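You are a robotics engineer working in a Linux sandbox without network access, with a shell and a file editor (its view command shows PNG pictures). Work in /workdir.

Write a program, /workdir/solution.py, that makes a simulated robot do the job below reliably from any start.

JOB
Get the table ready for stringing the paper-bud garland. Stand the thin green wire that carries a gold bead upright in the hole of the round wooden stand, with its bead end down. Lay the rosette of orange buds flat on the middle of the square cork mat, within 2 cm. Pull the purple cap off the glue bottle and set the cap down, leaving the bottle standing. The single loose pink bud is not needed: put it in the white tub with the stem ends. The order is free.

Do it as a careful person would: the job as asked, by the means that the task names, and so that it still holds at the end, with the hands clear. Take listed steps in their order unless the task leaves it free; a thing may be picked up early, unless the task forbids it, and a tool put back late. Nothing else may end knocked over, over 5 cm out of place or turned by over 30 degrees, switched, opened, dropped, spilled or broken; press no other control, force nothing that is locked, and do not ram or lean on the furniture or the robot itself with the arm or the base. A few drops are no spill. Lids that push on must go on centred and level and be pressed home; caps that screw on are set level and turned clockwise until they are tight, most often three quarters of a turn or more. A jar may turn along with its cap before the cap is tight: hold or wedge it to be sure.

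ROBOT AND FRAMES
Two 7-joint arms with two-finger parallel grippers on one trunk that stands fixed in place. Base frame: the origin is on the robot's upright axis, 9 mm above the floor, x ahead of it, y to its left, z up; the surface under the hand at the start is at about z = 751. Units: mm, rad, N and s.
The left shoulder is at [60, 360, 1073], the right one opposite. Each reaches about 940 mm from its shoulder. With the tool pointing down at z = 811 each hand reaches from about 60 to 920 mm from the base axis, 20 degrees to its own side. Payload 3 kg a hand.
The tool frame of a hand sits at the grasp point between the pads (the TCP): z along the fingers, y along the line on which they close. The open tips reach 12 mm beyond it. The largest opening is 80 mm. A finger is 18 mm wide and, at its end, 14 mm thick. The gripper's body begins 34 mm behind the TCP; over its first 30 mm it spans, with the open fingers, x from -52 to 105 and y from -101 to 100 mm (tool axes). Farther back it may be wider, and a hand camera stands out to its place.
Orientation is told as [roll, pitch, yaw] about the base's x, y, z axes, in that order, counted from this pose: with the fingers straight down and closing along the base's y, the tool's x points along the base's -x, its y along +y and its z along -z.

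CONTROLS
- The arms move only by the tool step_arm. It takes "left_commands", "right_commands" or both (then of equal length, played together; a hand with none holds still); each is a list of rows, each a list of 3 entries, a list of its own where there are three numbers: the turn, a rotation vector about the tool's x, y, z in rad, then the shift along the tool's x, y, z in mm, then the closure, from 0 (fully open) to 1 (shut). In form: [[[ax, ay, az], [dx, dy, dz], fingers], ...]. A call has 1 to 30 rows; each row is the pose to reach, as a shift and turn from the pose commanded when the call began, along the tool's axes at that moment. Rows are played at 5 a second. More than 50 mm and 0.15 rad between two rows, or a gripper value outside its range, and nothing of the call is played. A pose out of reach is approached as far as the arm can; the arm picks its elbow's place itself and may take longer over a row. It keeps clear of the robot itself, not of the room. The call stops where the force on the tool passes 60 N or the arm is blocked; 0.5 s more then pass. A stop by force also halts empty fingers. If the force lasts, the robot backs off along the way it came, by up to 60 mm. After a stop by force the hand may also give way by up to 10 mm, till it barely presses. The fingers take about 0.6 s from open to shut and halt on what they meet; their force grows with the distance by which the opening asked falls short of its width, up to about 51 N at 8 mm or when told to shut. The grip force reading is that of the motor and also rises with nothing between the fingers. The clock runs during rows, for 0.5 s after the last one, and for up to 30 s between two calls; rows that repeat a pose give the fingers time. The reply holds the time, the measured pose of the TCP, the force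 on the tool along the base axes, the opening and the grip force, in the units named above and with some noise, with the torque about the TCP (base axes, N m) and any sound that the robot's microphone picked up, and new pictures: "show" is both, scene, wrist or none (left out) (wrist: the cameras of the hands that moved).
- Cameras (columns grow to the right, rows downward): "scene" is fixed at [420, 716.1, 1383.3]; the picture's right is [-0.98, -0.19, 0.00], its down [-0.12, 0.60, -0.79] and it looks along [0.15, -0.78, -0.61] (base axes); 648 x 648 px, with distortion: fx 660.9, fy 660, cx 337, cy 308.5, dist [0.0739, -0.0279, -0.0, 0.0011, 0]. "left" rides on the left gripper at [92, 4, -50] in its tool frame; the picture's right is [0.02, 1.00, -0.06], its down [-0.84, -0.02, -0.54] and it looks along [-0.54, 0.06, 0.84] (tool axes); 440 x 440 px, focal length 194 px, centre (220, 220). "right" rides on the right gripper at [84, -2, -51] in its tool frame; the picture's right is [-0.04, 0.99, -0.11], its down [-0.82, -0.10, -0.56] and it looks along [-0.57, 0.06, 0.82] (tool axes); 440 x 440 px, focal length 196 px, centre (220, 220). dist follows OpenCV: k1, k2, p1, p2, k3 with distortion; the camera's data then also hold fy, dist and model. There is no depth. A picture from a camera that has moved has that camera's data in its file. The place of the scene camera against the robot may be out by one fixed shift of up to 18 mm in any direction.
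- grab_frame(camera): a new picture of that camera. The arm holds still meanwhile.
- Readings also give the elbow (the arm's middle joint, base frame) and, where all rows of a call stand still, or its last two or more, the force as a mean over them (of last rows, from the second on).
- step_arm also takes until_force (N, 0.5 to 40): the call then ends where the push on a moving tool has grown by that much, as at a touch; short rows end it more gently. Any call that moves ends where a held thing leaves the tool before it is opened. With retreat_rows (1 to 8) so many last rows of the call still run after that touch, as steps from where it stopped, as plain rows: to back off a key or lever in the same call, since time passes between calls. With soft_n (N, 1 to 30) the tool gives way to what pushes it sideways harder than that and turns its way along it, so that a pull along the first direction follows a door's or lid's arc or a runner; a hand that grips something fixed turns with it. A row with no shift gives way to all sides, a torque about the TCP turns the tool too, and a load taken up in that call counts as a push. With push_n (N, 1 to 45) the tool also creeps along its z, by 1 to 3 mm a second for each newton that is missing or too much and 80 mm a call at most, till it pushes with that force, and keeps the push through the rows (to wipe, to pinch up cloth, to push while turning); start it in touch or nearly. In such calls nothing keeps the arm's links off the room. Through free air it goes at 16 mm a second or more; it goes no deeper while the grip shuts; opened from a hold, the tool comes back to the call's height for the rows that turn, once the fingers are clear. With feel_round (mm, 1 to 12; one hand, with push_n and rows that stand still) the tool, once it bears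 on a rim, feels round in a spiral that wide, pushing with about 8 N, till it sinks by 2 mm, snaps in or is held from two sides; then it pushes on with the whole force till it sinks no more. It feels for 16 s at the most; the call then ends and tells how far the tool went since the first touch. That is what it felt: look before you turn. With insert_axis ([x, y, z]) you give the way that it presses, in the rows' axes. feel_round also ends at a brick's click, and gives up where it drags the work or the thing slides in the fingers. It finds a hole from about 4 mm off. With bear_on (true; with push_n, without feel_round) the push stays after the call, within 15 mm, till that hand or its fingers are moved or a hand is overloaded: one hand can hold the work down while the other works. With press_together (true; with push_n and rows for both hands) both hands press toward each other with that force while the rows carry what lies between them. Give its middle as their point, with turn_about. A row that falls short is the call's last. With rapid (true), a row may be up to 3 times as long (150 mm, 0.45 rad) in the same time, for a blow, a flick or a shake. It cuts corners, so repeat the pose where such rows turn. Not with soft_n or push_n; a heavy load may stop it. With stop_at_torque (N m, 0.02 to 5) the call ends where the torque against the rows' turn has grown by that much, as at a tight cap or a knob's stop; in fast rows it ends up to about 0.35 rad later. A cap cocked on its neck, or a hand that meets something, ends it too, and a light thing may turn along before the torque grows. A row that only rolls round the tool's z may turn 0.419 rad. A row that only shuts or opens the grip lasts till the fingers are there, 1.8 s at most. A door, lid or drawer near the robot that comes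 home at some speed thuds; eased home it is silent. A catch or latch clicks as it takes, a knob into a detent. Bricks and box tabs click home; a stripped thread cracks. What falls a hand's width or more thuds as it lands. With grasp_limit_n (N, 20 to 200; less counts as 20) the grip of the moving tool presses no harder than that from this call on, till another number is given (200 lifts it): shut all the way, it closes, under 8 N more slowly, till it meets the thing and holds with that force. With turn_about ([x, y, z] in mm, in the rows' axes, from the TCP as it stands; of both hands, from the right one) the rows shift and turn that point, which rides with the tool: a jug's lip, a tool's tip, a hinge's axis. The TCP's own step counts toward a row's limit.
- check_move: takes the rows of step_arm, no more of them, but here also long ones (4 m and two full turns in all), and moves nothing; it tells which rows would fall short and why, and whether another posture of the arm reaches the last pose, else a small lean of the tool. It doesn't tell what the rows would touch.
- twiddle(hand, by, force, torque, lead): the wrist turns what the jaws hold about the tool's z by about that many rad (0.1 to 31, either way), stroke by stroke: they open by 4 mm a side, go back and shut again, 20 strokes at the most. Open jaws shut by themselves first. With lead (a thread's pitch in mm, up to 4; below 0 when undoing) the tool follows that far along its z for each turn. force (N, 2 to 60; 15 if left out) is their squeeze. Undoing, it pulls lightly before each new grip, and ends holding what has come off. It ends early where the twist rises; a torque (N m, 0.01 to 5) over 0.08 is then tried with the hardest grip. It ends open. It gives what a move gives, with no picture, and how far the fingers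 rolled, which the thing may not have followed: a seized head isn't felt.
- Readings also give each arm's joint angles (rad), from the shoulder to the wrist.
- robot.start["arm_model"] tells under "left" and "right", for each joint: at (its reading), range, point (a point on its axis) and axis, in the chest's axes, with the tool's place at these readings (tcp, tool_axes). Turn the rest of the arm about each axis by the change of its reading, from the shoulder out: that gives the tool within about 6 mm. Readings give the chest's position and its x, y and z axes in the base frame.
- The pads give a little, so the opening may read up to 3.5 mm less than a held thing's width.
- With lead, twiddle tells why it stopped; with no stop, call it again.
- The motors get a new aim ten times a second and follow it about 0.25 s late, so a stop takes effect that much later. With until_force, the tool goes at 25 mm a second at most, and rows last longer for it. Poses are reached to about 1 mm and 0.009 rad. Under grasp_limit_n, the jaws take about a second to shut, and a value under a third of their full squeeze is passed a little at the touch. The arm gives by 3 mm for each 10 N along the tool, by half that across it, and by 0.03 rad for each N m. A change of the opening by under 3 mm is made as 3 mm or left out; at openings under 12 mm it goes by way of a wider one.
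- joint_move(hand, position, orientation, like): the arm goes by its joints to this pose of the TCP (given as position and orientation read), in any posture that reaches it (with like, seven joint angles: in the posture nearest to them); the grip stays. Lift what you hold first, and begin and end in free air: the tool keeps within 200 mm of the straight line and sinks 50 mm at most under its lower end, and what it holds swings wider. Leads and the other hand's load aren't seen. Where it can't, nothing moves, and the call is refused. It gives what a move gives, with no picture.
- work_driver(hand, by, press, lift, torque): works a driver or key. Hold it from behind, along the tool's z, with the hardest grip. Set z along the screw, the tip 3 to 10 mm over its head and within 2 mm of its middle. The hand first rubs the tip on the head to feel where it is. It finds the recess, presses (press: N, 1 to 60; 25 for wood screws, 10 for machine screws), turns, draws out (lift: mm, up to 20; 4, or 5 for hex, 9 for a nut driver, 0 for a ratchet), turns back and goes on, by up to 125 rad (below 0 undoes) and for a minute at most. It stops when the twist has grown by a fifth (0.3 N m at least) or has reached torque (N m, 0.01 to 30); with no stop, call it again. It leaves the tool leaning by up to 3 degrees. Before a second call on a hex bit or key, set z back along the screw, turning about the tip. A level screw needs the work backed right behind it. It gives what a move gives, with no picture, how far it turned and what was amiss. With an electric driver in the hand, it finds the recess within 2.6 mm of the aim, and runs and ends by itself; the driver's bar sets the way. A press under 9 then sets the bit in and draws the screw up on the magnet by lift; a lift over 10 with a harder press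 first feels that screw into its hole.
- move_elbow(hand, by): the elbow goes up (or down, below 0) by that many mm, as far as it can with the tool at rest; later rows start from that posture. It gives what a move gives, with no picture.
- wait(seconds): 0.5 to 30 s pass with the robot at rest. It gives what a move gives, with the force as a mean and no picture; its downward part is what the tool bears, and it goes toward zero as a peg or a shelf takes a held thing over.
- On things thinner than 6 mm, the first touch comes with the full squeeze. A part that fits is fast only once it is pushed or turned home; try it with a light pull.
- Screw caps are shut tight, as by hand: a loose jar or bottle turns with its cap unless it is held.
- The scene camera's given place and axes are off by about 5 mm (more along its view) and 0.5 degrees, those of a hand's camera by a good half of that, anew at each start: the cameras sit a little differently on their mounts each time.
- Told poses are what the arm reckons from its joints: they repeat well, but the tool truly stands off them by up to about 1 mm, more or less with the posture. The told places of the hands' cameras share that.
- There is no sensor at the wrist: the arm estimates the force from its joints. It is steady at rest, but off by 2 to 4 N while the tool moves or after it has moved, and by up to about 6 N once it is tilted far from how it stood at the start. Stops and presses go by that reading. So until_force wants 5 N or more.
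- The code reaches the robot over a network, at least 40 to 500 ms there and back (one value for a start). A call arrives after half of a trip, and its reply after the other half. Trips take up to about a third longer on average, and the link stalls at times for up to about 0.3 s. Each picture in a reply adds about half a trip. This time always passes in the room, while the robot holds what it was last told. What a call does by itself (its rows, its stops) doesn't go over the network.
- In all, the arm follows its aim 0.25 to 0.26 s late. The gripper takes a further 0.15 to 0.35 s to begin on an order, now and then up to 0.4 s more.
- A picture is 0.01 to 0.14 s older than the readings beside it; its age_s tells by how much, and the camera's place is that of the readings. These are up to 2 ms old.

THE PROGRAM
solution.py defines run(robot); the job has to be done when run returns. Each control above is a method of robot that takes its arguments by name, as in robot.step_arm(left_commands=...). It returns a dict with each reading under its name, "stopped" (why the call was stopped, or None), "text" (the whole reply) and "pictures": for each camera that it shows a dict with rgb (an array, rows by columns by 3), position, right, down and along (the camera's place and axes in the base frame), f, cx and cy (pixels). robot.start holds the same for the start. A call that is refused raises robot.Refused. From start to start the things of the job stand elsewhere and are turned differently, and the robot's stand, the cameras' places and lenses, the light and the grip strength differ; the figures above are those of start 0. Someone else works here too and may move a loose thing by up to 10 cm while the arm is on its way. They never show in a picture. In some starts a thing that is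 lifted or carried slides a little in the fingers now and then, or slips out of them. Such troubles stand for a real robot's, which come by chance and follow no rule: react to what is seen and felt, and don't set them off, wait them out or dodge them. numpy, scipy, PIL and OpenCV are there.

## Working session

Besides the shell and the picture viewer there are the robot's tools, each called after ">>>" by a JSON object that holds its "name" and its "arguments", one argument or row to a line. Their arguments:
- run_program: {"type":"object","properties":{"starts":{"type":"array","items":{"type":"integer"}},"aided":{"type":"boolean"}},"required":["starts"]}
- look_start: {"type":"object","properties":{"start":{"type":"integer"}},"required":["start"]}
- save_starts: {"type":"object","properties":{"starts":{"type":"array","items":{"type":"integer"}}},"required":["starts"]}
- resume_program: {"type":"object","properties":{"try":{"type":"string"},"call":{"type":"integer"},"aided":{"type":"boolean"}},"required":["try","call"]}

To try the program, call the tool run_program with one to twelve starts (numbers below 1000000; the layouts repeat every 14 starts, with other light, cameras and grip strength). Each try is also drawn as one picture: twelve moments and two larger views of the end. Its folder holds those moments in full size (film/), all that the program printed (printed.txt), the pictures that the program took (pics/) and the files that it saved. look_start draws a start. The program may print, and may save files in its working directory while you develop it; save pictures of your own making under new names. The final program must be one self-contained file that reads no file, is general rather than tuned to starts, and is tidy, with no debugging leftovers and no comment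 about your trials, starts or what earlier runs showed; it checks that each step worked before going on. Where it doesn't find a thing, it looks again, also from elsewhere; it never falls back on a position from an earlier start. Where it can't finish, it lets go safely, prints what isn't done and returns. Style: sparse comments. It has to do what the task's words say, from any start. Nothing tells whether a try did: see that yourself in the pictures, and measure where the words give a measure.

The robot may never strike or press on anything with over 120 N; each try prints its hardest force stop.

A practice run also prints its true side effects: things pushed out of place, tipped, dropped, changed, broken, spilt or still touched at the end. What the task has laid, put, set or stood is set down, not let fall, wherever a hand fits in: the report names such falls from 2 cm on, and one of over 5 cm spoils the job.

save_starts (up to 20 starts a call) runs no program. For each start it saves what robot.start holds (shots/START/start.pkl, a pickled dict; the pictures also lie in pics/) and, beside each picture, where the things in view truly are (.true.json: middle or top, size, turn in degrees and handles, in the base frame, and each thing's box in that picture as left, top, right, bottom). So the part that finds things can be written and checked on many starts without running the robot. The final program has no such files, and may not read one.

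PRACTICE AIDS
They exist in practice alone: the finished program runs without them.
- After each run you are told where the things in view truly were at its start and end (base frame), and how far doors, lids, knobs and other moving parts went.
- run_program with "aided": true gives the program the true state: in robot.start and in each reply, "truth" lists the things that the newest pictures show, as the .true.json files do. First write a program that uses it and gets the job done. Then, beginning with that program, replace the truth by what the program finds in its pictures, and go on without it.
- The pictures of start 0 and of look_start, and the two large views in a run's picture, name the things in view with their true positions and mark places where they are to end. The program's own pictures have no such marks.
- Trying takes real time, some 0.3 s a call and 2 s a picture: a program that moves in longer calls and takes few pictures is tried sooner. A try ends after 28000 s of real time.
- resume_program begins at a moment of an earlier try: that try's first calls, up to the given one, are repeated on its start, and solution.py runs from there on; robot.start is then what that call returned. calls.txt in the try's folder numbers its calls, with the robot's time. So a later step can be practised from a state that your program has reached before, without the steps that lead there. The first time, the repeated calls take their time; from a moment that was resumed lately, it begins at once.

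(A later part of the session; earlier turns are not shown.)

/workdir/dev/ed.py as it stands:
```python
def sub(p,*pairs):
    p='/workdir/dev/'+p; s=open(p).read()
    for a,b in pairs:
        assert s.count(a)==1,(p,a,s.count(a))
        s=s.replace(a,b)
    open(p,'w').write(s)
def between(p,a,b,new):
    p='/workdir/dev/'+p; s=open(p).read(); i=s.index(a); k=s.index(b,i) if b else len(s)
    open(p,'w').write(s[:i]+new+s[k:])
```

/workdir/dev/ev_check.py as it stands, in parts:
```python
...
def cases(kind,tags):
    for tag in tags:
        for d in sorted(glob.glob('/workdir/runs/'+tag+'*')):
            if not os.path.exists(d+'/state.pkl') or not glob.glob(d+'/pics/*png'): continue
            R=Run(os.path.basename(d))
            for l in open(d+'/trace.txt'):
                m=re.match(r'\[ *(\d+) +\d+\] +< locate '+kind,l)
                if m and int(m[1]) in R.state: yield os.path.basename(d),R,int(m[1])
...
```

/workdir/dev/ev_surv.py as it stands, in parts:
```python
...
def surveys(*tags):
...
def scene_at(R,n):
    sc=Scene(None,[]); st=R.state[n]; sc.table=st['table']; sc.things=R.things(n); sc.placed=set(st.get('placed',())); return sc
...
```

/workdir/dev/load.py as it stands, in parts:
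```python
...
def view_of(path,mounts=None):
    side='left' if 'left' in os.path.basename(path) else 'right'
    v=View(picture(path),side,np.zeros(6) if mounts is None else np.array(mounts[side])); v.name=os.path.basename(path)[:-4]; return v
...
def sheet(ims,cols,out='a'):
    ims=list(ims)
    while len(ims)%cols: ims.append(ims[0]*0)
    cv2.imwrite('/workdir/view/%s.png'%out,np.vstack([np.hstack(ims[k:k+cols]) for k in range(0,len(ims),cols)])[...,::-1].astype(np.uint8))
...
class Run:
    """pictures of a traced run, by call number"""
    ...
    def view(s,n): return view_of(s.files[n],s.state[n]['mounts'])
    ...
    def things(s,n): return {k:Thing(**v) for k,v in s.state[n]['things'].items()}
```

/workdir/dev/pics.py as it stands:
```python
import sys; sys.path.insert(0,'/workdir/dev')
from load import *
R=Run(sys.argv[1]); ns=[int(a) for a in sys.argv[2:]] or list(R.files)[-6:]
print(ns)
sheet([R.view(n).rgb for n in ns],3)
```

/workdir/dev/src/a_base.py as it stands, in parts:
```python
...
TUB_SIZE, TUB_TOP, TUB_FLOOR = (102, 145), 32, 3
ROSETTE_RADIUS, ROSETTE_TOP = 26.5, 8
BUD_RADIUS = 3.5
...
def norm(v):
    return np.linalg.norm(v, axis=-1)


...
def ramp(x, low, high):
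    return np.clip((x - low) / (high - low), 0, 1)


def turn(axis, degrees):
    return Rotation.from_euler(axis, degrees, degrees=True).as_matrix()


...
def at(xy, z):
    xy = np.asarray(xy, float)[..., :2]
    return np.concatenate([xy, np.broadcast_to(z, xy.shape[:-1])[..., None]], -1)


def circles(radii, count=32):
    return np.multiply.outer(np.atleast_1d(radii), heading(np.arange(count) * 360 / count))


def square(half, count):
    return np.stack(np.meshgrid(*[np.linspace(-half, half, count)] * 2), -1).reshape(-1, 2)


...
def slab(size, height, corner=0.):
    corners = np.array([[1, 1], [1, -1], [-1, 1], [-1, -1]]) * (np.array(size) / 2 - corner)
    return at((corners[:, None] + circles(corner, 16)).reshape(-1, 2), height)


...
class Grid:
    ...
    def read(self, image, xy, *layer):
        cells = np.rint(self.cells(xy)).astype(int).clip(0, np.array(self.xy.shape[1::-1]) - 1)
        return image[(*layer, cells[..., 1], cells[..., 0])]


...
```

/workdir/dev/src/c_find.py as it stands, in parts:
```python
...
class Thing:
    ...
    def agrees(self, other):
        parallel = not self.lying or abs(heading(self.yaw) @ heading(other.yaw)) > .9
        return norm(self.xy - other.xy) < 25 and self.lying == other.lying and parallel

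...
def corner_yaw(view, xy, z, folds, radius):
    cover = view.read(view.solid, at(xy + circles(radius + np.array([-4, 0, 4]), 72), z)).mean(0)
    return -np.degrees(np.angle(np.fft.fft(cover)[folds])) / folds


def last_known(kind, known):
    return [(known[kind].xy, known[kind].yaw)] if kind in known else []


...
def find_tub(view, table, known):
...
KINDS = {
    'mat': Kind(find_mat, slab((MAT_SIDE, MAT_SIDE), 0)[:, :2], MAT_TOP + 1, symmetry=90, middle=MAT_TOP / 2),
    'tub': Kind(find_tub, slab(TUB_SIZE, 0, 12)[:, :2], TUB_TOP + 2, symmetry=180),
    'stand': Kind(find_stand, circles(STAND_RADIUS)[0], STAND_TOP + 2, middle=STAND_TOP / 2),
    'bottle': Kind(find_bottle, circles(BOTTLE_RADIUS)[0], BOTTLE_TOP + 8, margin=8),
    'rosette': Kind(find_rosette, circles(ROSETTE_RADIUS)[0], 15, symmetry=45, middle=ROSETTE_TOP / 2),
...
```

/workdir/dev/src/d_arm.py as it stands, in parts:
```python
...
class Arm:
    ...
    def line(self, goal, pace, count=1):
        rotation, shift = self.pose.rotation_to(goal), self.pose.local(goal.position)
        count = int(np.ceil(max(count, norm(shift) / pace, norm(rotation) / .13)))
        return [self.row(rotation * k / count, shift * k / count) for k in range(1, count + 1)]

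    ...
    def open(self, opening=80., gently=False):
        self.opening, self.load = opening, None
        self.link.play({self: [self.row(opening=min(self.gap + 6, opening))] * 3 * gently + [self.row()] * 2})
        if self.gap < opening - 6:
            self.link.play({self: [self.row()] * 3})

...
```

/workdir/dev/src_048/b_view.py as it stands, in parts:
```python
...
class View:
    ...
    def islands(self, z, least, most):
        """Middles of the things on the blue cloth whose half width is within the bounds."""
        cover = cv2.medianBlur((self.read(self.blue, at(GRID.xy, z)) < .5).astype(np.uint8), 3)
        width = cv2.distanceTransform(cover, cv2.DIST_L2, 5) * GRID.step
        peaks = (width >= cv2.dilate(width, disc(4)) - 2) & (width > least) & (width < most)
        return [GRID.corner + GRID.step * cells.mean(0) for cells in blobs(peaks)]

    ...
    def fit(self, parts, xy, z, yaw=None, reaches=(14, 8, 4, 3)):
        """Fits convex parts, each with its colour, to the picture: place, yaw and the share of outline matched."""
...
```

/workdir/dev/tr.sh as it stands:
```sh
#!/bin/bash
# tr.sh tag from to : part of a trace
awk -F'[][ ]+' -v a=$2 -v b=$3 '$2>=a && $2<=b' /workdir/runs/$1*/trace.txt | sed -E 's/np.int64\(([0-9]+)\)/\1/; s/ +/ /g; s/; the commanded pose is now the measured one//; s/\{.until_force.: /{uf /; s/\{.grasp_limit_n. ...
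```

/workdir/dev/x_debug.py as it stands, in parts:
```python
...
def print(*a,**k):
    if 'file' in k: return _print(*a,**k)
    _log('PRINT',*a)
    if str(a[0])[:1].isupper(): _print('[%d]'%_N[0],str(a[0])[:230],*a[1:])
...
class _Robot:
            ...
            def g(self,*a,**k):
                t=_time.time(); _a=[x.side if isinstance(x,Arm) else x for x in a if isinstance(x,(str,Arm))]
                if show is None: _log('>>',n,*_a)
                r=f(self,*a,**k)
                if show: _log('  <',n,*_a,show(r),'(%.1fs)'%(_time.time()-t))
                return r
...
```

```bash
cd /workdir && dev/tr.sh 052_start139 210 219 150; sed -n 1,169p dev/src/c_find.py; sed -n 250,275p dev/src/c_find.py; cat dev/ev_surv.py
```

```text
210 < locate bottle ([660.1, -120.8], 0.0, 0, 0.79) (0.0s)
211 r 8 {uf 8} [ 659.9 -120.8 869.9] gap 56.1 0.0 F [-0.5 1.4 0.1] 
212 r 4 {gl 30} [ 659.9 -120.8 870. ] gap 20.9 28.8 F [-0.6 1.3 0.1] 
212 truth bottle [659.0, -121.0, 830.0] -83.0 1 
213 r 3 [ 660.2 -120.5 878.1] gap 20.5 26.4 F [-0.2 -1.5 -1.2] 
213 truth bottle [660.0, -121.0, 830.0] -81.0 0 inhand [ 0.1 -0.3 48.1]
214 r 18 [ 808.3 -135.7 878.3] gap 20.0 30.6 F [-1.1 0.2 0.2] 
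214 truth bottle [799.0, -131.0, 830.0] -80.0 0 inhand [10.4 -0.7 48.3]
215 r 3 [ 808.3 -135.7 878.3] gap 20.0 30.4 F [-1. 0.3 0. ] 
216 r 15 {uf 5} [ 808.5 -136.5 878.2] gap 20.0 30.0 F [-0.6 0.6 0.4] TOUCH
217 r 15 {uf 5} [ 808.1 -136.2 878.2] gap 20.0 29.9 F [-1.1 -0.1 0.8] TOUCH
217 truth bottle [798.0, -131.0, 830.0] -80.0 0 inhand [11.3 -0.6 48.2]
217 < touch_down right 8.3 (5.9s)
218 r 5 [ 808.1 -136.2 878.2] gap 56.1 0.1 F [-1.1 -0.1 0.5] 
219 r 6 [ 807.9 -136.1 964.7] gap 56.1 0.1 F [-1.7 -0.1 -1. ] 


# ---------------------------------------------------------------- finding the things

@dataclass
class Thing:
    kind: str
    xy: np.ndarray
    yaw: float = 0.
    base: float = 0.
    score: float = 1.
    lying: bool = False
    view: View = field(default=None, repr=False)

    def agrees(self, other):
        parallel = not self.lying or abs(heading(self.yaw) @ heading(other.yaw)) > .9
        return norm(self.xy - other.xy) < 25 and self.lying == other.lying and parallel

    def covers(self, xy, size):
        return (abs((xy - self.xy) @ turn('z', self.yaw)[:2, :2]) < np.divide(size, 2)).all(-1)


def bed(view, xy, known):
    """The height and the colour of what a small thing would lie on at that place."""
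    if 'tub' in known and known['tub'].covers(xy, np.subtract(TUB_SIZE, 8)):
        return TUB_FLOOR, np.maximum(view.pale, view.blue)
    if 'mat' in known and known['mat'].covers(xy, MAT_SIDE + 6):
        return MAT_TOP, np.maximum(view.warm, view.blue)
    return 0, view.blue


def corner_yaw(view, xy, z, folds, radius):
    cover = view.read(view.solid, at(xy + circles(radius + np.array([-4, 0, 4]), 72), z)).mean(0)
    return -np.degrees(np.angle(np.fft.fft(cover)[folds])) / folds


def last_known(kind, known):
    return [(known[kind].xy, known[kind].yaw)] if kind in known else []


def find_mat(view, table, known):
    shape, z = np.vstack([slab((MAT_SIDE, MAT_SIDE), height) for height in (0, MAT_TOP)]), table + MAT_TOP
    guesses = [(xy, corner_yaw(view, xy, z, 4, 58) + 45) for xy in view.islands(z, 40, 62)]
    for xy, yaw in guesses + last_known('mat', known):
        if view.read(view.warm, at(xy + circles((33, 40)), z)).mean() > .45:
            xy, yaw, score = view.fit([(shape, view.solid)], xy, table, yaw)
            yield Thing('mat', xy, yaw, 0, score)


def find_tub(view, table, known):
    shape, z = np.vstack([slab(TUB_SIZE, TUB_TOP, 12), slab(np.subtract(TUB_SIZE, 22), 0, 12)]), table + TUB_TOP
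    guesses = [(xy, corner_yaw(view, xy, z, 2, 66) + 90) for xy in view.islands(z - 8, 42, 74)]
    for xy, yaw in guesses + last_known('tub', known):
        if view.read(view.pale, at(xy + circles((15, 25, 35)), z)).mean() > .5:
            xy, yaw, score = view.fit([(shape, view.solid)], xy, table, yaw, (18, 14, 8, 4, 3))
            yield Thing('tub', xy, yaw, 0, score)


def find_stand(view, table, known):
    shape = lathe(((STAND_RADIUS, 0), (STAND_RADIUS, STAND_TOP)))
    for xy in view.islands(table + STAND_TOP / 2, 28, 48) + [xy for xy, _ in last_known('stand', known)]:
        xy, _, score = view.fit([(shape, view.solid)], xy, table)
        top = at(xy + circles((10, 16, 22, 28)), table + STAND_TOP)
        light = view.read(view.light, top)
        plain = np.mean(abs(light - np.median(light)) < .25 * np.median(light))
        yield Thing('stand', xy, 0, 0, score * ramp(plain, .4, .8) * (.7 + .3 * view.read(view.warm, top).mean()))


def find_bottle(view, table, known):
    for top, height in ((COLLAR_PROFILE + CAP_PROFILE, 103), (COLLAR_PROFILE, 96)):
        parts = [(lathe(BODY_PROFILE), view.solid), (lathe(top), view.violet)]
        for middle, _ in view.spots(view.violet, table + height, 100, 1200):
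            xy, _, score = view.fit(parts, view.on_plane(middle, table + height), table, reaches=(8, 5, 3))
            yield Thing('bottle', xy, 0, 0, score)


def likeness(outline, pixels):
    """How well two convex shapes in a picture cover each other, whatever their place and size."""
    hulls = []
    for points in (outline, (pixels[:, None] + circles(.4, 4)).reshape(-1, 2)):
        hull = cv2.convexHull(points.astype(np.float32))
        area, x, y = (cv2.moments(hull)[k] + 1e-6 for k in ('m00', 'm10', 'm01'))
        hulls.append(((hull - [x / area, y / area]) * 100 / np.sqrt(area)).astype(np.float32))
    return cv2.intersectConvexConvex(*hulls)[0] / 100 ** 2


def find_cap(view, table, known):
    """A cap that is off its bottle; if it lies, the yaw points toward its open end."""
    shape = lathe(CAP_PROFILE) - (BOTTLE_TOP - CAP_LENGTH / 2) * UP
    for middle, pixels in view.spots(view.violet, table + CAP_RADIUS, 50, 420):
        colour = ramp(sample(view.purple, pixels).mean(), .05, .25)
        base, ground = bed(view, view.on_plane(middle, table + CAP_RADIUS), known)
        if 'bottle' in known:
            axis = at(known['bottle'].xy, table) + np.outer(np.arange(0, BOTTLE_TOP, 8), UP) - view.origin
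            if norm(np.cross(axis, view.ray(middle))).min() < BOTTLE_RADIUS + 2:
                continue
        for lying, height, yaws in ((False, CAP_LENGTH / 2, [0]), (True, CAP_RADIUS, range(0, 360, 5))):
            z = table + base + height
            xy = view.on_plane(middle, z)
            fit, yaw = max((likeness(view.project(shape @ turn('y', 90 * lying) @ turn('z', -yaw) + at(xy, z)), pixels),
                            yaw) for yaw in yaws)
            fit += .04 * (lying == ('cap' in known and known['cap'].lying))
            around = view.read(ground, at(xy + circles((18, 22)), z)).mean()
            yield Thing('cap', xy, yaw, base, colour * ramp(around, .1, .6) * ramp(fit, .5, 1), lying)


def rosette_on_cloth(view, xy, z):
    """Goes by the ring of orange heads round the dark stems: place, yaw, score."""
    for span in (7, 1.6):
        places = xy + square(span, 9)
        red, _, blue = view.read(view.rgb, at(places[:, None, None] + circles((11, 14, 17, 21, 23, 25), 64), z)).T
        rings = (red - blue)[:, 3:].mean(1) - (red + blue)[:, :3].mean(1)
        waves = np.fft.fft(rings, axis=0)[8] / 64
        best = abs(waves).argmax()
        xy = places[best]
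    yaw = -np.degrees(np.angle(waves[best])) / 8
    orange = view.read(view.warm, at(xy + np.multiply.outer((21.5, 23.5), heading(yaw + np.arange(8) * 45)), z))
    even = abs(waves[best]) / (rings[:, best].std() + 5)
    return xy, yaw, ramp(orange.mean(), .15, .5) * ramp(even, .2, .5)


def rosette_on_cork(view, xy, z):
    """Goes by the green star, as the heads hardly show on cork: place, yaw, score."""
    greenness = (view.rgb[..., 1] - view.rgb[..., 0]) / (view.rgb[..., :2].sum(2) + 10)
    radii = np.sqrt(np.linspace(2, 21 ** 2, 16))
    for _ in range(4):
        patch = xy + circles(radii, 64)
        star = view.read(greenness, at(patch, z)) - np.median(view.read(greenness, at(xy + circles((28, 31)), z)))
        xy = np.average(patch.reshape(-1, 2), 0, star.clip(1e-6).ravel())
    yaw = -np.degrees(np.angle(np.fft.fft(star[radii > 9].mean(0))[8])) / 8
    cork = view.read(view.warm, at(xy + circles((24, 27)), z)).mean()
    return xy, yaw, ramp(star[radii < 15].mean(), .03, .09) * ramp(cork, .6, .9)


def find_rosette(view, table, known):
    """The yaw points along one of its eight buds."""
    green = cv2.GaussianBlur(view.read(view.green, at(GRID.xy, table + 6)), (0, 0), 9 / GRID.step)
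    for cells in blobs((green >= cv2.dilate(green, disc(5))) & (green > .05)):
        middle = GRID.corner + GRID.step * cells.mean(0)
        base, ground = bed(view, middle, known)
        z = table + base + ROSETTE_TOP / 2
        if view.read(ground, at(middle + circles((34, 38)), z)).mean() < .3:
            continue
        for reader in (rosette_on_cloth, rosette_on_cork)[:1 + (base == MAT_TOP)]:
            xy, yaw, score = reader(view, middle, z)
            around = view.read(ground, at(xy + circles((32, 36)), z)).mean()
            yield Thing('rosette', xy, yaw, base, score * ramp(around, .3, .7))


def apart_from_rosette(xy, known):
    return 'rosette' not in known or norm(xy - known['rosette'].xy) > ROSETTE_RADIUS + 6


def find_bud(view, table, known):
    """The place is that of the head, the yaw points along the stem."""
    yaws = np.arange(0, 360, 4.)
    for middle, _ in view.spots(view.pink, table + BUD_RADIUS, 8, 160):
        base, ground = bed(view, view.on_plane(middle, table + BUD_RADIUS), known)
        z = table + base + BUD_RADIUS
        xy = view.on_plane(middle, z)
        colours = view.read(view.rgb, at(xy + circles((1, 9, 11, 13, 15, 17, 19, 21), len(yaws)), z))
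        red, green, blue = colours.transpose(2, 0, 1) / (colours.max(-1) + 10)
        magenta, stem = (red + blue) / 2 - green, (green - np.maximum(red, blue))[1:].mean(0)
        head = magenta[0].mean() - np.percentile(magenta[1], 85)
        stem -= np.maximum(np.roll(stem, 8), np.roll(stem, -8))
        yaw = bearing(np.maximum(stem - .6 * stem.max(), 0) @ heading(yaws))
        around = view.read(ground, at(xy + circles((11, 15, 20)), z)).mean()
        score = ramp(head, .04, .14) * ramp(stem.max(), .04, .12) * ramp(around, .5, .8)
        score *= ramp(view.read(view.warm, at(xy + circles((.5, 2)), z)).mean(), .7, .3)
    return view.read(view.green, lines).mean(1).max() > .55


@dataclass
class Kind:
    finder: callable
    outline: np.ndarray
    height: int
    margin: int = 2
    symmetry: int = 0
    middle: float = None


KINDS = {
    'mat': Kind(find_mat, slab((MAT_SIDE, MAT_SIDE), 0)[:, :2], MAT_TOP + 1, symmetry=90, middle=MAT_TOP / 2),
    'tub': Kind(find_tub, slab(TUB_SIZE, 0, 12)[:, :2], TUB_TOP + 2, symmetry=180),
    'stand': Kind(find_stand, circles(STAND_RADIUS)[0], STAND_TOP + 2, middle=STAND_TOP / 2),
    'bottle': Kind(find_bottle, circles(BOTTLE_RADIUS)[0], BOTTLE_TOP + 8, margin=8),
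    'rosette': Kind(find_rosette, circles(ROSETTE_RADIUS)[0], 15, symmetry=45, middle=ROSETTE_TOP / 2),
    'bud': Kind(find_bud, np.array([[-3., 0], [26, 0]]), 9, margin=5, symmetry=360, middle=BUD_RADIUS),
    'wire': Kind(find_wire, np.array([[WIRE_STUB, 0.], [WIRE_STUB - WIRE_LENGTH, 0]]), 13, 6, 360, BEAD_RADIUS),
    'cap': Kind(find_cap, circles(10)[0], CAP_LENGTH + 2),
    'standing wire': Kind(None, circles(8)[0], WIRE_LENGTH + 20, margin=8),
}
"""ev_surv.py KIND TAG..: Scene.locate on every survey of traced runs, against the truth"""
import sys,re; sys.path.insert(0,'/workdir/dev')
from load import *
def surveys(*tags):
    for tag in tags:
        for d in sorted(glob.glob('/workdir/runs/'+tag+'*')):
            if not os.path.exists(d+'/ground.pkl'): continue
            R=Run(os.path.basename(d)); ends=sorted(_pk.load(open(d+'/ground.pkl','rb')))
            begins=[int(re.match(r'\[ *(\d+)',l)[1]) for l in open(d+'/trace.txt') if '>> survey' in l]
            for e in ends:
                b=max(x for x in begins if x<e); ns=[n for n in R.files if b<n<=e]
                if ns and b>0: yield os.path.basename(d),R,ns
import pickle as _pk
def scene_at(R,n):
    sc=Scene(None,[]); st=R.state[n]; sc.table=st['table']; sc.things=R.things(n); sc.placed=set(st.get('placed',())); return sc
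if __name__=='__main__':
    C=Counter()
    for name,R,ns in surveys(*sys.argv[1:]):
        st=R.state[ns[-1]]
        if 'cap' not in st['truth']: continue
        c,yaw,tilt=st['truth']['cap']; c=np.array(c)
        if c[2]>st['table']+25: continue
        V=[R.view(n) for n in ns]
        for prior in (False,True):
            sc=scene_at(R,ns[-1]); sc.things['cap']=Thing('cap',c[:2],lying=prior); t=sc.locate('cap',V)
            res='none' if not t else 'far' if norm(t.xy-c[:2])>12 else 'ok' if t.lying==(tilt>45) else 'wrong'
            C['L' if tilt>45 else 'S','priorL' if prior else 'priorS',res]+=1
            if res!='ok': print(name,ns[-1],tilt,prior,res)
    print(sorted(C.items()))
```

```bash
cd /workdir && python dev/pics.py 052_start144 2 3 5 6 8 9 11 12
```

```text
[2, 3, 5, 6, 8, 9, 11, 12]
```

View /workdir/view/a.png

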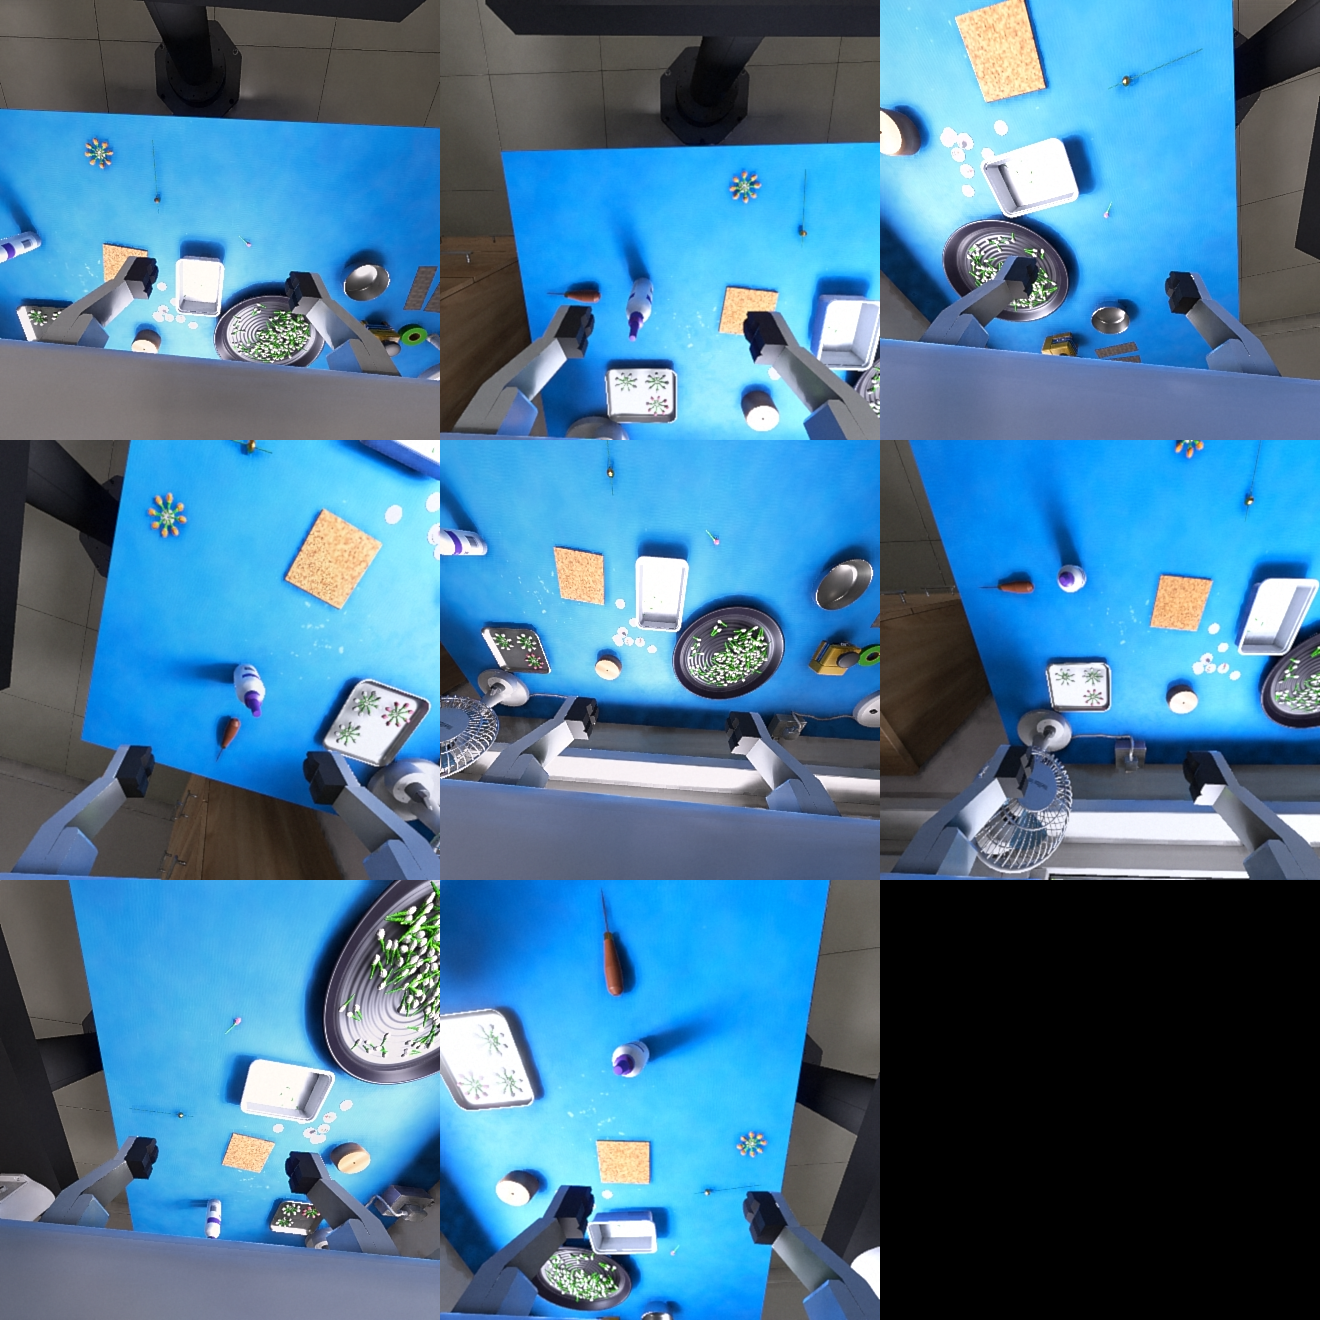

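```bash
cd /workdir && cat > dev/ev_margin.py <<'E'
"""ev_margin.py KINDS TAG..: support of the true place against the best false one, on first and second surveys"""
import sys; sys.path.insert(0,'/workdir/dev')
from ev_surv import *
from multiprocessing import Pool
kinds=sys.argv[1].split(',')
def one(a):
    name,ns,first=a; R=Run(name); last=R.state[max(R.state)]; st=R.state[ns[-1]]
    nxt=R.state[min([n for n in R.state if n>ns[-1]] or [ns[-1]])]
    V=[view_of(R.files[n],nxt['mounts']) for n in ns]; sc=scene_at(R,ns[-1]); sc.table=nxt['table']; out=[]
    for kind in kinds:
        if kind not in st['truth']: continue
        c,yaw,_=st['truth'][kind]; c=np.array(c[:2])
        if kind=='wire' and 'wire' in sc.placed: continue
        found=[replace(s,view=v) for v in V for s in KINDS[kind].finder(v,sc.table,sc.things) if s.score>.3]; found.sort(key=lambda s:s.score)
        groups=[list({s.view:s for s in found if s.agrees(lead)}.values()) for lead in found if lead.score>.45]
        sup=lambda g:sum(s.score**3 for s in g); r=55 if kind=='wire' else 25
        true=max([sup(g) for g in groups if norm(g[0].xy-c)<r],default=0); f=max([g for g in groups if norm(g[0].xy-c)>=r],key=sup,default=[])
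        out.append((kind,name,ns[-1],true,sup(f),f and f[0].xy.round().tolist()))
    return out
if __name__=='__main__':
    jobs={}
    for name,R,ns in surveys(*sys.argv[2:]):
        jobs.setdefault(name.split('_')[1],{}).setdefault(name,[]).append(ns)
    todo=[(name,ns,k==0) for d in jobs.values() for name,L in list(d.items())[-1:] for k,ns in enumerate(L[:2]+L[-1:])]
    cv2.setNumThreads(1)
    with Pool(2) as p: res=sum(p.map(one,todo),[])
    for kind in kinds:
        rs=sorted([r for r in res if r[0]==kind],key=lambda r:(r[3]+.01)/(r[4]+.2))
        print(kind,len(rs),'true',np.percentile([r[3] for r in rs],[0,5,50]).round(2))
        for r in rs[:6]: print('   ',r[1],r[2],'%.2f %.2f'%r[3:5],r[5])
E
time python dev/ev_margin.py mat,tub,stand,bottle,bud,wire 046 047 048 05
```

```text
mat 138 true [2.08 2.29 3.21]
    051_start130 87 2.74 0.18 [837.0, 609.0]
    051_start130 48 2.74 0.16 [835.0, 607.0]
    051_start130 227 2.74 0.16 [835.0, 605.0]
    050_start124 47 3.17 0.12 [1098.0, 47.0]
    048_start118 221 3.61 0.15 [769.0, 617.0]
    051_start125 87 2.08 0.00 []
tub 138 true [0.8  1.18 1.79]
    052_start144 56 0.80 0.64 [896.0, -214.0]
    052_start138 50 1.27 0.67 [864.0, -107.0]
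    052_start138 88 1.21 0.62 [864.0, -107.0]
    052_start138 219 1.24 0.60 [863.0, -107.0]
    052_start144 232 1.00 0.42 [897.0, -224.0]
    052_start144 20 0.81 0.25 [896.0, -225.0]
stand 138 true [0.7  1.45 2.8 ]
    052_start144 232 0.70 0.00 []
    052_start144 56 0.78 0.00 []
    052_start144 20 0.89 0.00 []
    051_start125 87 1.00 0.00 []
    051_start125 227 1.00 0.00 []
    048_start122 73 1.42 0.00 []
bottle 138 true [0.3  0.66 1.27]
    050_start121 255 0.30 0.00 []
    050_start121 49 0.44 0.00 []
    051_start126 423 0.53 0.00 []
    048_start118 221 0.55 0.00 []
    051_start133 198 0.57 0.00 []
    047_start104 218 0.59 0.00 []
bud 138 true [0.   0.15 2.16]
    051_start126 49 0.00 0.00 []
    051_start126 87 0.00 0.00 []
    051_start126 423 0.00 0.00 []
    051_start128 49 0.00 0.00 []
    051_start128 87 0.00 0.00 []
    052_start142 271 0.00 0.00 []
wire 92 true [1.11 2.   2.  ]
    047_start105 74 2.00 0.20 [372.0, -192.0]
    047_start110 42 1.11 0.00 []
    046_start101 42 2.00 0.00 []
    046_start101 73 2.00 0.00 []
    046_start103 42 2.00 0.00 []
    046_start103 73 2.00 0.00 []
real	1m39.231s
user	2m53.880s
sys	0m4.252s
```

```bash
cd /workdir && cat > /tmp/t.py <<'E'
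import sys; sys.path.insert(0,'/workdir/dev')
from ev_surv import *
from multiprocessing import Pool
def ring(size,n=9):
    a,b=np.array(size)/2; t=np.linspace(-.7,.7,n)
    return np.vstack([np.c_[t*a,0*t+b],np.c_[t*a,0*t-b],np.c_[0*t+a,t*b],np.c_[0*t-a,t*b]])
def one(a):
    name,ns=a; R=Run(name); st=R.state[ns[-1]]
    nxt=R.state[min([n for n in R.state if n>ns[-1]] or [ns[-1]])]; out=[]
    if 'tub' not in st['truth']: return out
    for n in ns:
        v=view_of(R.files[n],nxt['mounts']); T=nxt['table']
        for s in find_tub(v,T,{}):
            if s.score<.3: continue
            M=turn('z',s.yaw)[:2,:2].T
            rim=np.max([v.read(v.rgb.min(2),at(s.xy+ring(np.subtract(TUB_SIZE,i))@M,T+32)) for i in (3,6,9)],0)
            cloth=np.median(v.read(v.rgb[...,2],at(s.xy+ring(np.add(TUB_SIZE,50))@M,T+32)))
            inner=at(s.xy+(square(1,25)*[32,52])@M,T+20)
            r,g,b=v.read(v.rgb,inner).T
            out.append((norm(s.xy-st['truth']['tub'][0][:2])<30,s.score,np.median(rim)/cloth,np.percentile(rim,25)/cloth,v.read(v.green,inner).mean(),((g-np.maximum(r,b))>4).mean(),np.median(rim)/np.percentile(np.min([r,g,b],0),80)))
    return out
if __name__=='__main__':
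    jobs={}
    for name,R,ns in surveys('046','047','048','05'):
        jobs.setdefault(name.split('_')[1],{}).setdefault(name,[]).append(ns)
    todo=[(name,L[0]) for d in jobs.values() for name,L in list(d.items())[-1:]]
    cv2.setNumThreads(1)
    with Pool(2) as p: res=np.array(sum(p.map(one,todo),[]))
    for k in (1,0):
        r=res[res[:,0]==k]; print(k,len(r)); print(np.percentile(r[:,1:],[0,2,10,50,90,98,100],axis=0).T.round(3).tolist().__str__().replace('],',']\n'))
E
python /tmp/t.py
```

```text
1 191
[[0.304, 0.393, 0.464, 0.857, 0.964, 1.0, 1.0]
 [0.467, 0.797, 0.891, 1.0, 1.332, 1.842, 2.924]
 [0.0, 0.328, 0.799, 0.968, 1.183, 1.739, 2.034]
 [0.0, 0.0, 0.002, 0.011, 0.112, 0.339, 0.371]
 [0.0, 0.0, 0.006, 0.022, 0.314, 0.964, 0.981]
 [0.461, 0.794, 0.939, 1.004, 1.075, 1.145, 1.182]]
0 187
[[0.304, 0.304, 0.304, 0.375, 0.625, 0.643, 0.661]
 [0.239, 0.344, 0.444, 0.827, 1.191, 1.576, 2.473]
 [0.0, 0.141, 0.283, 0.626, 0.933, 1.308, 2.036]
 [0.0, 0.0, 0.0, 0.033, 0.172, 0.319, 0.357]
 [0.0, 0.0, 0.0, 0.056, 0.229, 0.736, 0.898]
 [0.372, 0.398, 0.595, 0.835, 1.119, 1.327, 1.755]]
```

```bash
cd /workdir && python - <<'E'
import json,glob
seen={}
for f in sorted(glob.glob('shots/*/pics/*.true.json')):
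    d=json.load(open(f)); T=d['things'] if isinstance(d,dict) else d
    for t in T:
        if t['name'] in('steel tray','white tub','wire stand','glue bottle','cork mat') and 'size' in t: seen.setdefault(t['name'],set()).add(tuple(t['size']))
for k,v in seen.items(): print(k,sorted(v))
E
cat > /tmp/t.py <<'E'
import sys; sys.path.insert(0,'/workdir/dev')
from ev_surv import *
from multiprocessing import Pool
def one(a):
    name,ns=a; R=Run(name); st=R.state[ns[-1]]
    nxt=R.state[min([n for n in R.state if n>ns[-1]] or [ns[-1]])]; out=[]
    if 'tub' not in st['truth']: return out
    for n in ns:
        v=view_of(R.files[n],nxt['mounts']); T=nxt['table']
        for s in find_tub(v,T,{}):
            if s.score<.3: continue
            rim=v.fit([(slab(TUB_SIZE,TUB_TOP,12),v.pale)],s.xy,T,s.yaw,(8,4,3))[2]
            tray=v.fit([(np.vstack([slab((120,160),12,12),slab((110,150),0,12)]),v.solid)],s.xy,T,s.yaw,(18,14,8,4,3))[2]
            pale=v.fit([(np.vstack([slab(TUB_SIZE, TUB_TOP, 12), slab(np.subtract(TUB_SIZE, 22), 0, 12)]),v.pale)],s.xy,T,s.yaw,(8,4,3))[2]
            out.append((norm(s.xy-st['truth']['tub'][0][:2])<30,s.score,rim,tray,pale,int(name.split('start')[1])))
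    return out
if __name__=='__main__':
    jobs={}
    for name,R,ns in surveys('046','047','048','05'):
        jobs.setdefault(name.split('_')[1],{}).setdefault(name,[]).append(ns)
    todo=[(name,L[0]) for d in jobs.values() for name,L in list(d.items())[-1:]]
    cv2.setNumThreads(1)
    with Pool(2) as p: res=np.array(sum(p.map(one,todo),[]))
    ims=[]
    for col in (2,3,4):
        im=np.full((420,420,3),255,np.uint8); cv2.line(im,(10,410),(410,10),(0,0,0))
        for r in res: cv2.circle(im,(int(10+400*r[1]+np.random.randn()*2),int(410-400*r[col]+np.random.randn()*2)),5 if r[5]==144 else 2,(0,160,0) if r[0] else (255,0,0),-1)
        ims.append(im)
    sheet(ims,3)
E
python /tmp/t.py
```

```text
wire stand [(70.0, 70.0, 28.0)]
cork mat [(90.0, 90.0), (100.0, 100.0, 6.0)]
glue bottle [(39.0, 39.0, 124.0)]
white tub [(102.0, 145.0, 32.0)]
steel tray [(150.0, 140.0, 14.0)]
```

View /workdir/view/a.png

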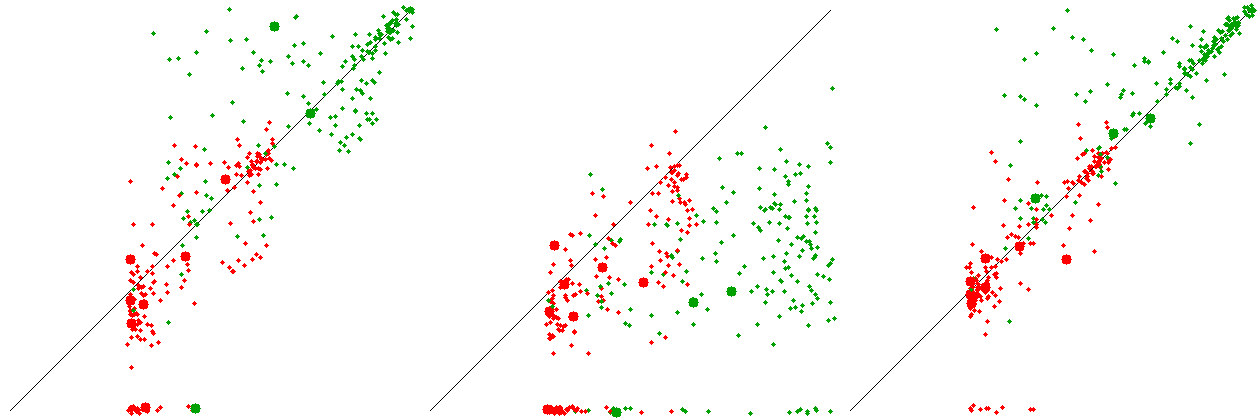

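```bash
cd /workdir && python - <<'E'
import sys; sys.path.insert(0,'dev')
from ed import *
between('src/c_find.py','def find_tub','def find_stand','''def find_tub(view, table, known):
    """Its shaded walls may look like the cloth; a glaring tray looks white too, but is square."""
    rim, z = slab(TUB_SIZE, TUB_TOP, 12), table + TUB_TOP
    shape, tray = np.vstack([rim, slab(np.subtract(TUB_SIZE, 22), 0, 12)]), slab(TRAY_SIZE, TRAY_TOP, 12)
    guesses = [(xy, corner_yaw(view, xy, z, 2, 66) + 90) for xy in view.islands(z - 8, 42, 74)]
    for xy, yaw in guesses + last_known('tub', known):
        if view.read(view.pale, at(xy + circles((15, 25, 35)), z)).mean() > .5:
            xy, yaw, _ = whole = view.fit([(shape, view.solid)], xy, table, yaw, (18, 14, 8, 4, 3))
            xy, yaw, score = max(whole, view.fit([(rim, view.pale)], xy, table, yaw), key=lambda fit: fit[2])
            if score > .3 and view.fit([(tray, view.solid)], xy, table, yaw, (26, 14, 8, 4, 3))[2] < score:
                yield Thing('tub', xy, yaw, 0, score)


''')
sub('src/a_base.py',("ROSETTE_RADIUS, ROSETTE_TOP =","TRAY_SIZE, TRAY_TOP = (145, 145), 14\nROSETTE_RADIUS, ROSETTE_TOP ="))
E
time python dev/ev_margin.py tub 046 047 048 05; cat dev/ev_all.py; cat dev/ev_check.py
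```

```text
tub 138 true [1.08 1.32 1.91]
    047_start109 143 1.10 0.58 [797.0, -181.0]
    047_start109 42 1.08 0.53 [796.0, -182.0]
    048_start122 142 1.42 0.71 [876.0, -171.0]
    046_start103 165 1.57 0.76 [819.0, -108.0]
    046_start101 145 1.56 0.69 [875.0, -157.0]
    052_start144 20 1.42 0.51 [875.0, -224.0]
"""ev_all.py TAGS: for each kind, the lowest scores and the largest errors that the traces hold"""
import sys,re,glob,numpy as np
from collections import defaultdict
S=defaultdict(list)
for tag in sys.argv[1:]:
  for d in sorted(glob.glob('/workdir/runs/'+tag+'*')):
    try: L=open(d+'/trace.txt').readlines()
    except: continue
    prev=''
    for l in L:
        m=re.match(r'\[ *(\d+) +\d+\] +< locate (\w+) (None|\(\[.*?\], .*?, .*?, ([\d.]+))',l)
        if m: S[m[2],'check' if 'grab_frame' in prev else 'survey'].append((float(m[4] or 0),d[14:].replace('_start','/')+':'+m[1]))
        elif 'truth' not in l: prev=l
for k in sorted(S): v=sorted(S[k]); print(*k,len(v),'none',sum(s==0 for s,_ in v),[n for s,n in v if s==0][:6],['%.2f %s'%x for x in v if x[0]][:4])
"""ev_check.py KIND [runs..]: the finder on every single picture in which the program looked for that kind"""
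import sys,re; sys.path.insert(0,'/workdir/dev')
from load import *
def cases(kind,tags):
    for tag in tags:
        for d in sorted(glob.glob('/workdir/runs/'+tag+'*')):
            if not os.path.exists(d+'/state.pkl') or not glob.glob(d+'/pics/*png'): continue
            R=Run(os.path.basename(d))
            for l in open(d+'/trace.txt'):
                m=re.match(r'\[ *(\d+) +\d+\] +< locate '+kind,l)
                if m and int(m[1]) in R.state: yield os.path.basename(d),R,int(m[1])
if __name__=='__main__':
    out=[]
    for name,R,n in cases('bottle',['03','04']):
        st=R.state[n]; v=R.view(n); K=R.things(n)
        if 'bottle' not in st.get('truth',{}): continue
        T=np.array(st['truth']['bottle'][0][:2]); f=sorted(find_bottle(v,st['table'],K),key=lambda s:-s.score)
        out.append((f[0].score if f else -1,norm(f[0].xy-T) if f else -1,name,n,crop(v,at(T,st['table']+70),80,160)))
    out.sort(key=lambda o:o[0]); s,e=np.array([o[:2] for o in out]).T
    print(len(out),'score pct',np.percentile(s,[0,3,10,25,50]),'err pct',np.percentile(e[s>.45],[50,90,97,100]))
    print(*['%.2f/%.0f %s:%d'%o[:4] for o in out[:14]],sep=', '); sheet([o[4] for o in out[:14]],7)
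real	1m12.584s
user	2m10.544s
sys	0m2.068s
```

```bash
cd /workdir && cat > /tmp/t.py <<'E'
import sys; sys.path.insert(0,'/workdir/dev')
from ev_surv import *
ims=[]
for name,e,xy in (('047_start109',42,(796,-182)),('048_start122',142,(876,-171)),('052_start144',20,(875,-224))):
    R=Run(name); ns=[n for n in R.files if n<=e][-4:]
    for n in ns:
        v=R.view(n); T=R.state[n]['table']
        im=np.ascontiguousarray(v.read(v.rgb,at(xy+square(150,300),T+14)).reshape(300,300,3).astype(np.uint8))
        for s in find_tub(v,T,{}):
            if norm(s.xy-xy)<50:
                f=v.fit([(slab(TRAY_SIZE, TRAY_TOP, 12), v.solid)], s.xy, T, s.yaw, (26, 14, 8, 4, 3))
                cv2.putText(im,'%.2f %.2f'%(s.score,f[2]),(3,14),0,.5,(255,255,255))
                cv2.polylines(im,[cv2.convexHull(np.int32((slab(TRAY_SIZE,0,12)@turn('z',f[1]).T)[:,:2]+f[0]-xy+150))],True,(255,0,0))
        ims.append(im)
sheet(ims,4)
E
python /tmp/t.py
```

```text
(no output)
```

View /workdir/view/a.png

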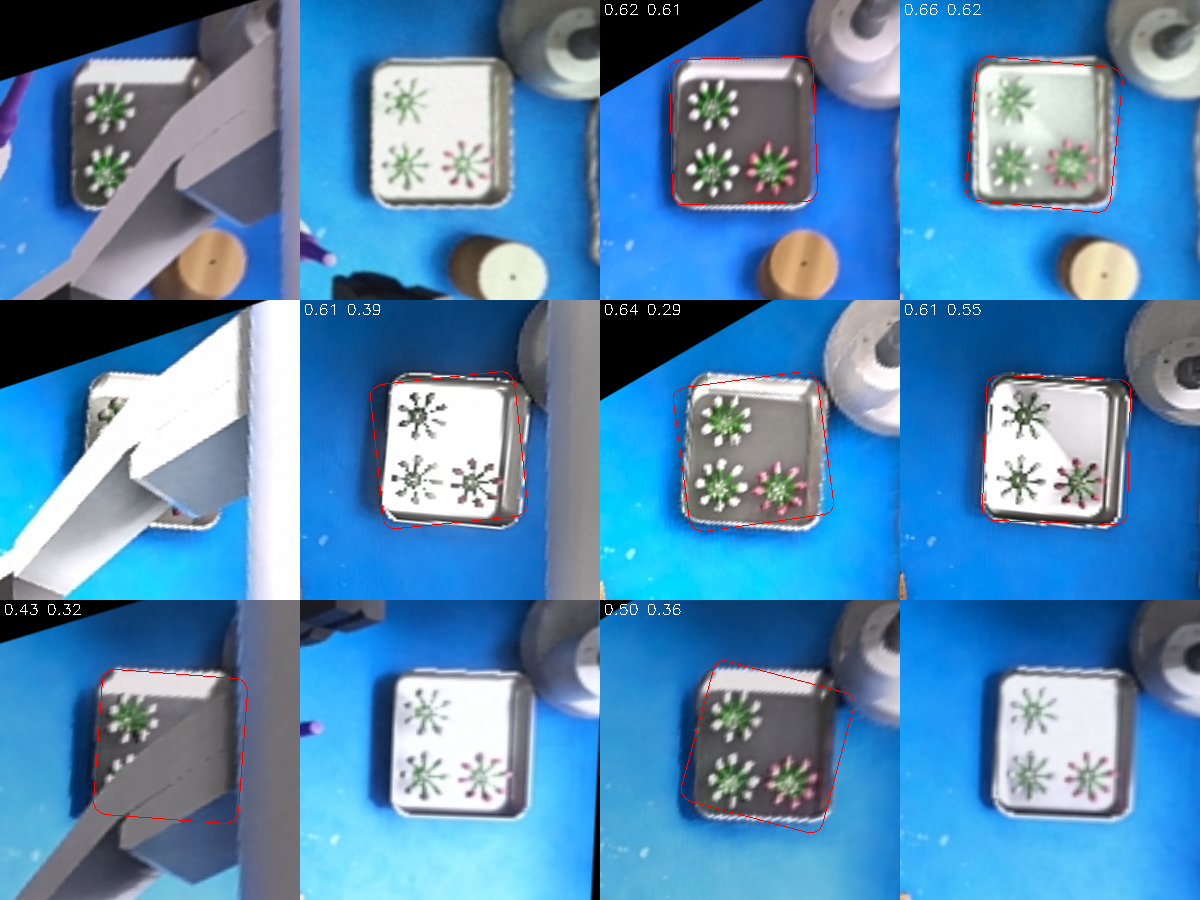

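```bash
cd /workdir && python - <<'E'
import sys; sys.path.insert(0,'dev')
from ed import *
between('src/c_find.py','def find_tub','def find_stand','''def find_tub(view, table, known):
    """Its shaded walls may look like the cloth. Cloth beside both long sides tells it from a wider tray."""
    rim, z = slab(TUB_SIZE, TUB_TOP, 12), table + TUB_TOP
    shape = np.vstack([rim, slab(np.subtract(TUB_SIZE, 22), 0, 12)])
    flank = square(1, 7) * (8, 48) + (TUB_SIZE[0] / 2 + 15, 0)
    guesses = [(xy, corner_yaw(view, xy, z, 2, 66) + 90) for xy in view.islands(z - 8, 42, 74)]
    for xy, yaw in guesses + last_known('tub', known):
        if view.read(view.pale, at(xy + circles((15, 25, 35)), z)).mean() > .5:
            xy, yaw, _ = whole = view.fit([(shape, view.solid)], xy, table, yaw, (18, 14, 8, 4, 3))
            xy, yaw, score = max(whole, view.fit([(rim, view.pale)], xy, table, yaw), key=lambda fit: fit[2])
            cloth = view.read(view.blue, at([flank, -flank], 0.) @ turn('z', -yaw) + at(xy, z)).mean(1).min()
            yield Thing('tub', xy, yaw, 0, score * (.6 + .4 * ramp(cloth, .03, .15)))


''')
sub('src/a_base.py',("TRAY_SIZE, TRAY_TOP = (145, 145), 14\n",""))
E
time python dev/ev_margin.py tub 046 047 048 05; python dev/ev_all.py 046 047 048 05 | cut -c1-200
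cat > /tmp/t.py <<'E'
import sys; sys.path.insert(0,'/workdir/dev')
from ev_check import *
out=[]
for name,R,n in cases('tub',['03','04','05']):
    st=R.state[n]; v=R.view(n); K=R.things(n)
    if 'tub' not in st.get('truth',{}): continue
    T=np.array(st['truth']['tub'][0][:2]); f=sorted(find_tub(v,st['table'],K),key=lambda s:-s.score)
    out.append((f[0].score if f else -1,norm(f[0].xy-T) if f else -1))
print(len(out),np.percentile(out,[0,3,10,50,90,100],axis=0).T)
E
python /tmp/t.py
```

```text
tub 138 true [1.08 1.32 1.85]
    047_start109 143 1.10 0.22 [766.0, -198.0]
    046_start103 73 1.57 0.24 [802.0, -111.0]
    046_start101 73 1.47 0.19 [855.0, -159.0]
    052_start145 47 1.70 0.22 [801.0, -109.0]
    048_start123 73 1.52 0.17 [1025.0, 606.0]
    052_start144 20 1.32 0.11 [696.0, -9.0]
bottle check 318 none 0 [] ['0.52 051/126:96', '0.54 046/109:83', '0.61 051/126:105', '0.63 048/121:142']
bottle survey 414 none 5 ['048/121:124', '048/121:350', '048/121:43', '050/121:144', '050/121:256'] ['0.62 051/126:424', '0.69 046/110:293', '0.70 050/124:230', '0.70 052/140:268']
bud check 240 none 0 [] ['0.77 052/142:41', '0.89 050/121:38', '0.99 048/121:35', '1.00 046/101:16']
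bud survey 414 none 18 ['046/104:43', '047/104:219', '047/104:43', '051/126:151', '051/126:197', '051/126:277'] ['0.46 052/142:91', '0.58 051/128:269', '0.58 052/142:155', '0.58 052/142:53']
cap check 43 none 0 [] ['0.86 046/105:115', '0.91 046/104:197', '0.91 046/110:213', '0.92 046/105:98']
cap survey 221 none 3 ['051/126:151', '051/126:397', '051/126:424'] ['0.76 051/126:350', '0.80 051/126:320', '0.82 046/110:181', '0.84 046/110:126']
mat check 60 none 0 [] ['0.55 046/108:59', '0.66 048/117:59', '0.68 052/140:69', '0.71 046/105:60']
mat survey 414 none 0 [] ['0.84 046/109:13', '0.84 047/109:13', '0.84 051/126:13', '0.86 052/129:133']
rosette check 292 none 0 [] ['0.58 050/121:71', '0.62 048/121:63', '0.67 051/131:117', '0.72 052/129:59']
rosette survey 414 none 2 ['048/121:43', '050/121:50'] ['0.89 048/121:56', '0.95 046/111:43', '0.97 051/132:13', '0.98 048/121:13']
stand check 105 none 0 [] ['0.48 048/120:132', '0.53 046/106:126', '0.63 048/115:128', '0.63 051/134:157']
stand survey 414 none 0 [] ['0.69 052/144:187', '0.72 052/144:13', '0.72 052/144:233', '0.72 052/144:95']
tub check 64 none 4 ['046/109:28', '048/124:28', '052/138:30', '052/142:31'] ['0.46 046/106:29', '0.46 052/137:30', '0.52 048/120:29', '0.54 046/102:28']
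tub survey 414 none 0 [] ['0.68 052/144:13', '0.68 052/144:187', '0.68 052/144:57', '0.75 048/124:13']
wire check 194 none 0 [] ['1.00 046/101:112', '1.00 046/101:114', '1.00 046/102:119', '1.00 046/102:121']
wire survey 414 none 100 ['046/101:146', '046/102:188', '046/103:166', '046/104:311', '046/104:337', '046/105:188'] ['0.88 048/114:13', '0.97 048/116:43', '0.98 050/116:182', '1.00 046/101:109']
96 [[0.39 0.45 0.61 0.75 0.8  1.  ]
 [0.08 0.24 0.46 1.25 2.29 3.29]]
real	0m58.727s
user	1m49.549s
sys	0m2.047s
```

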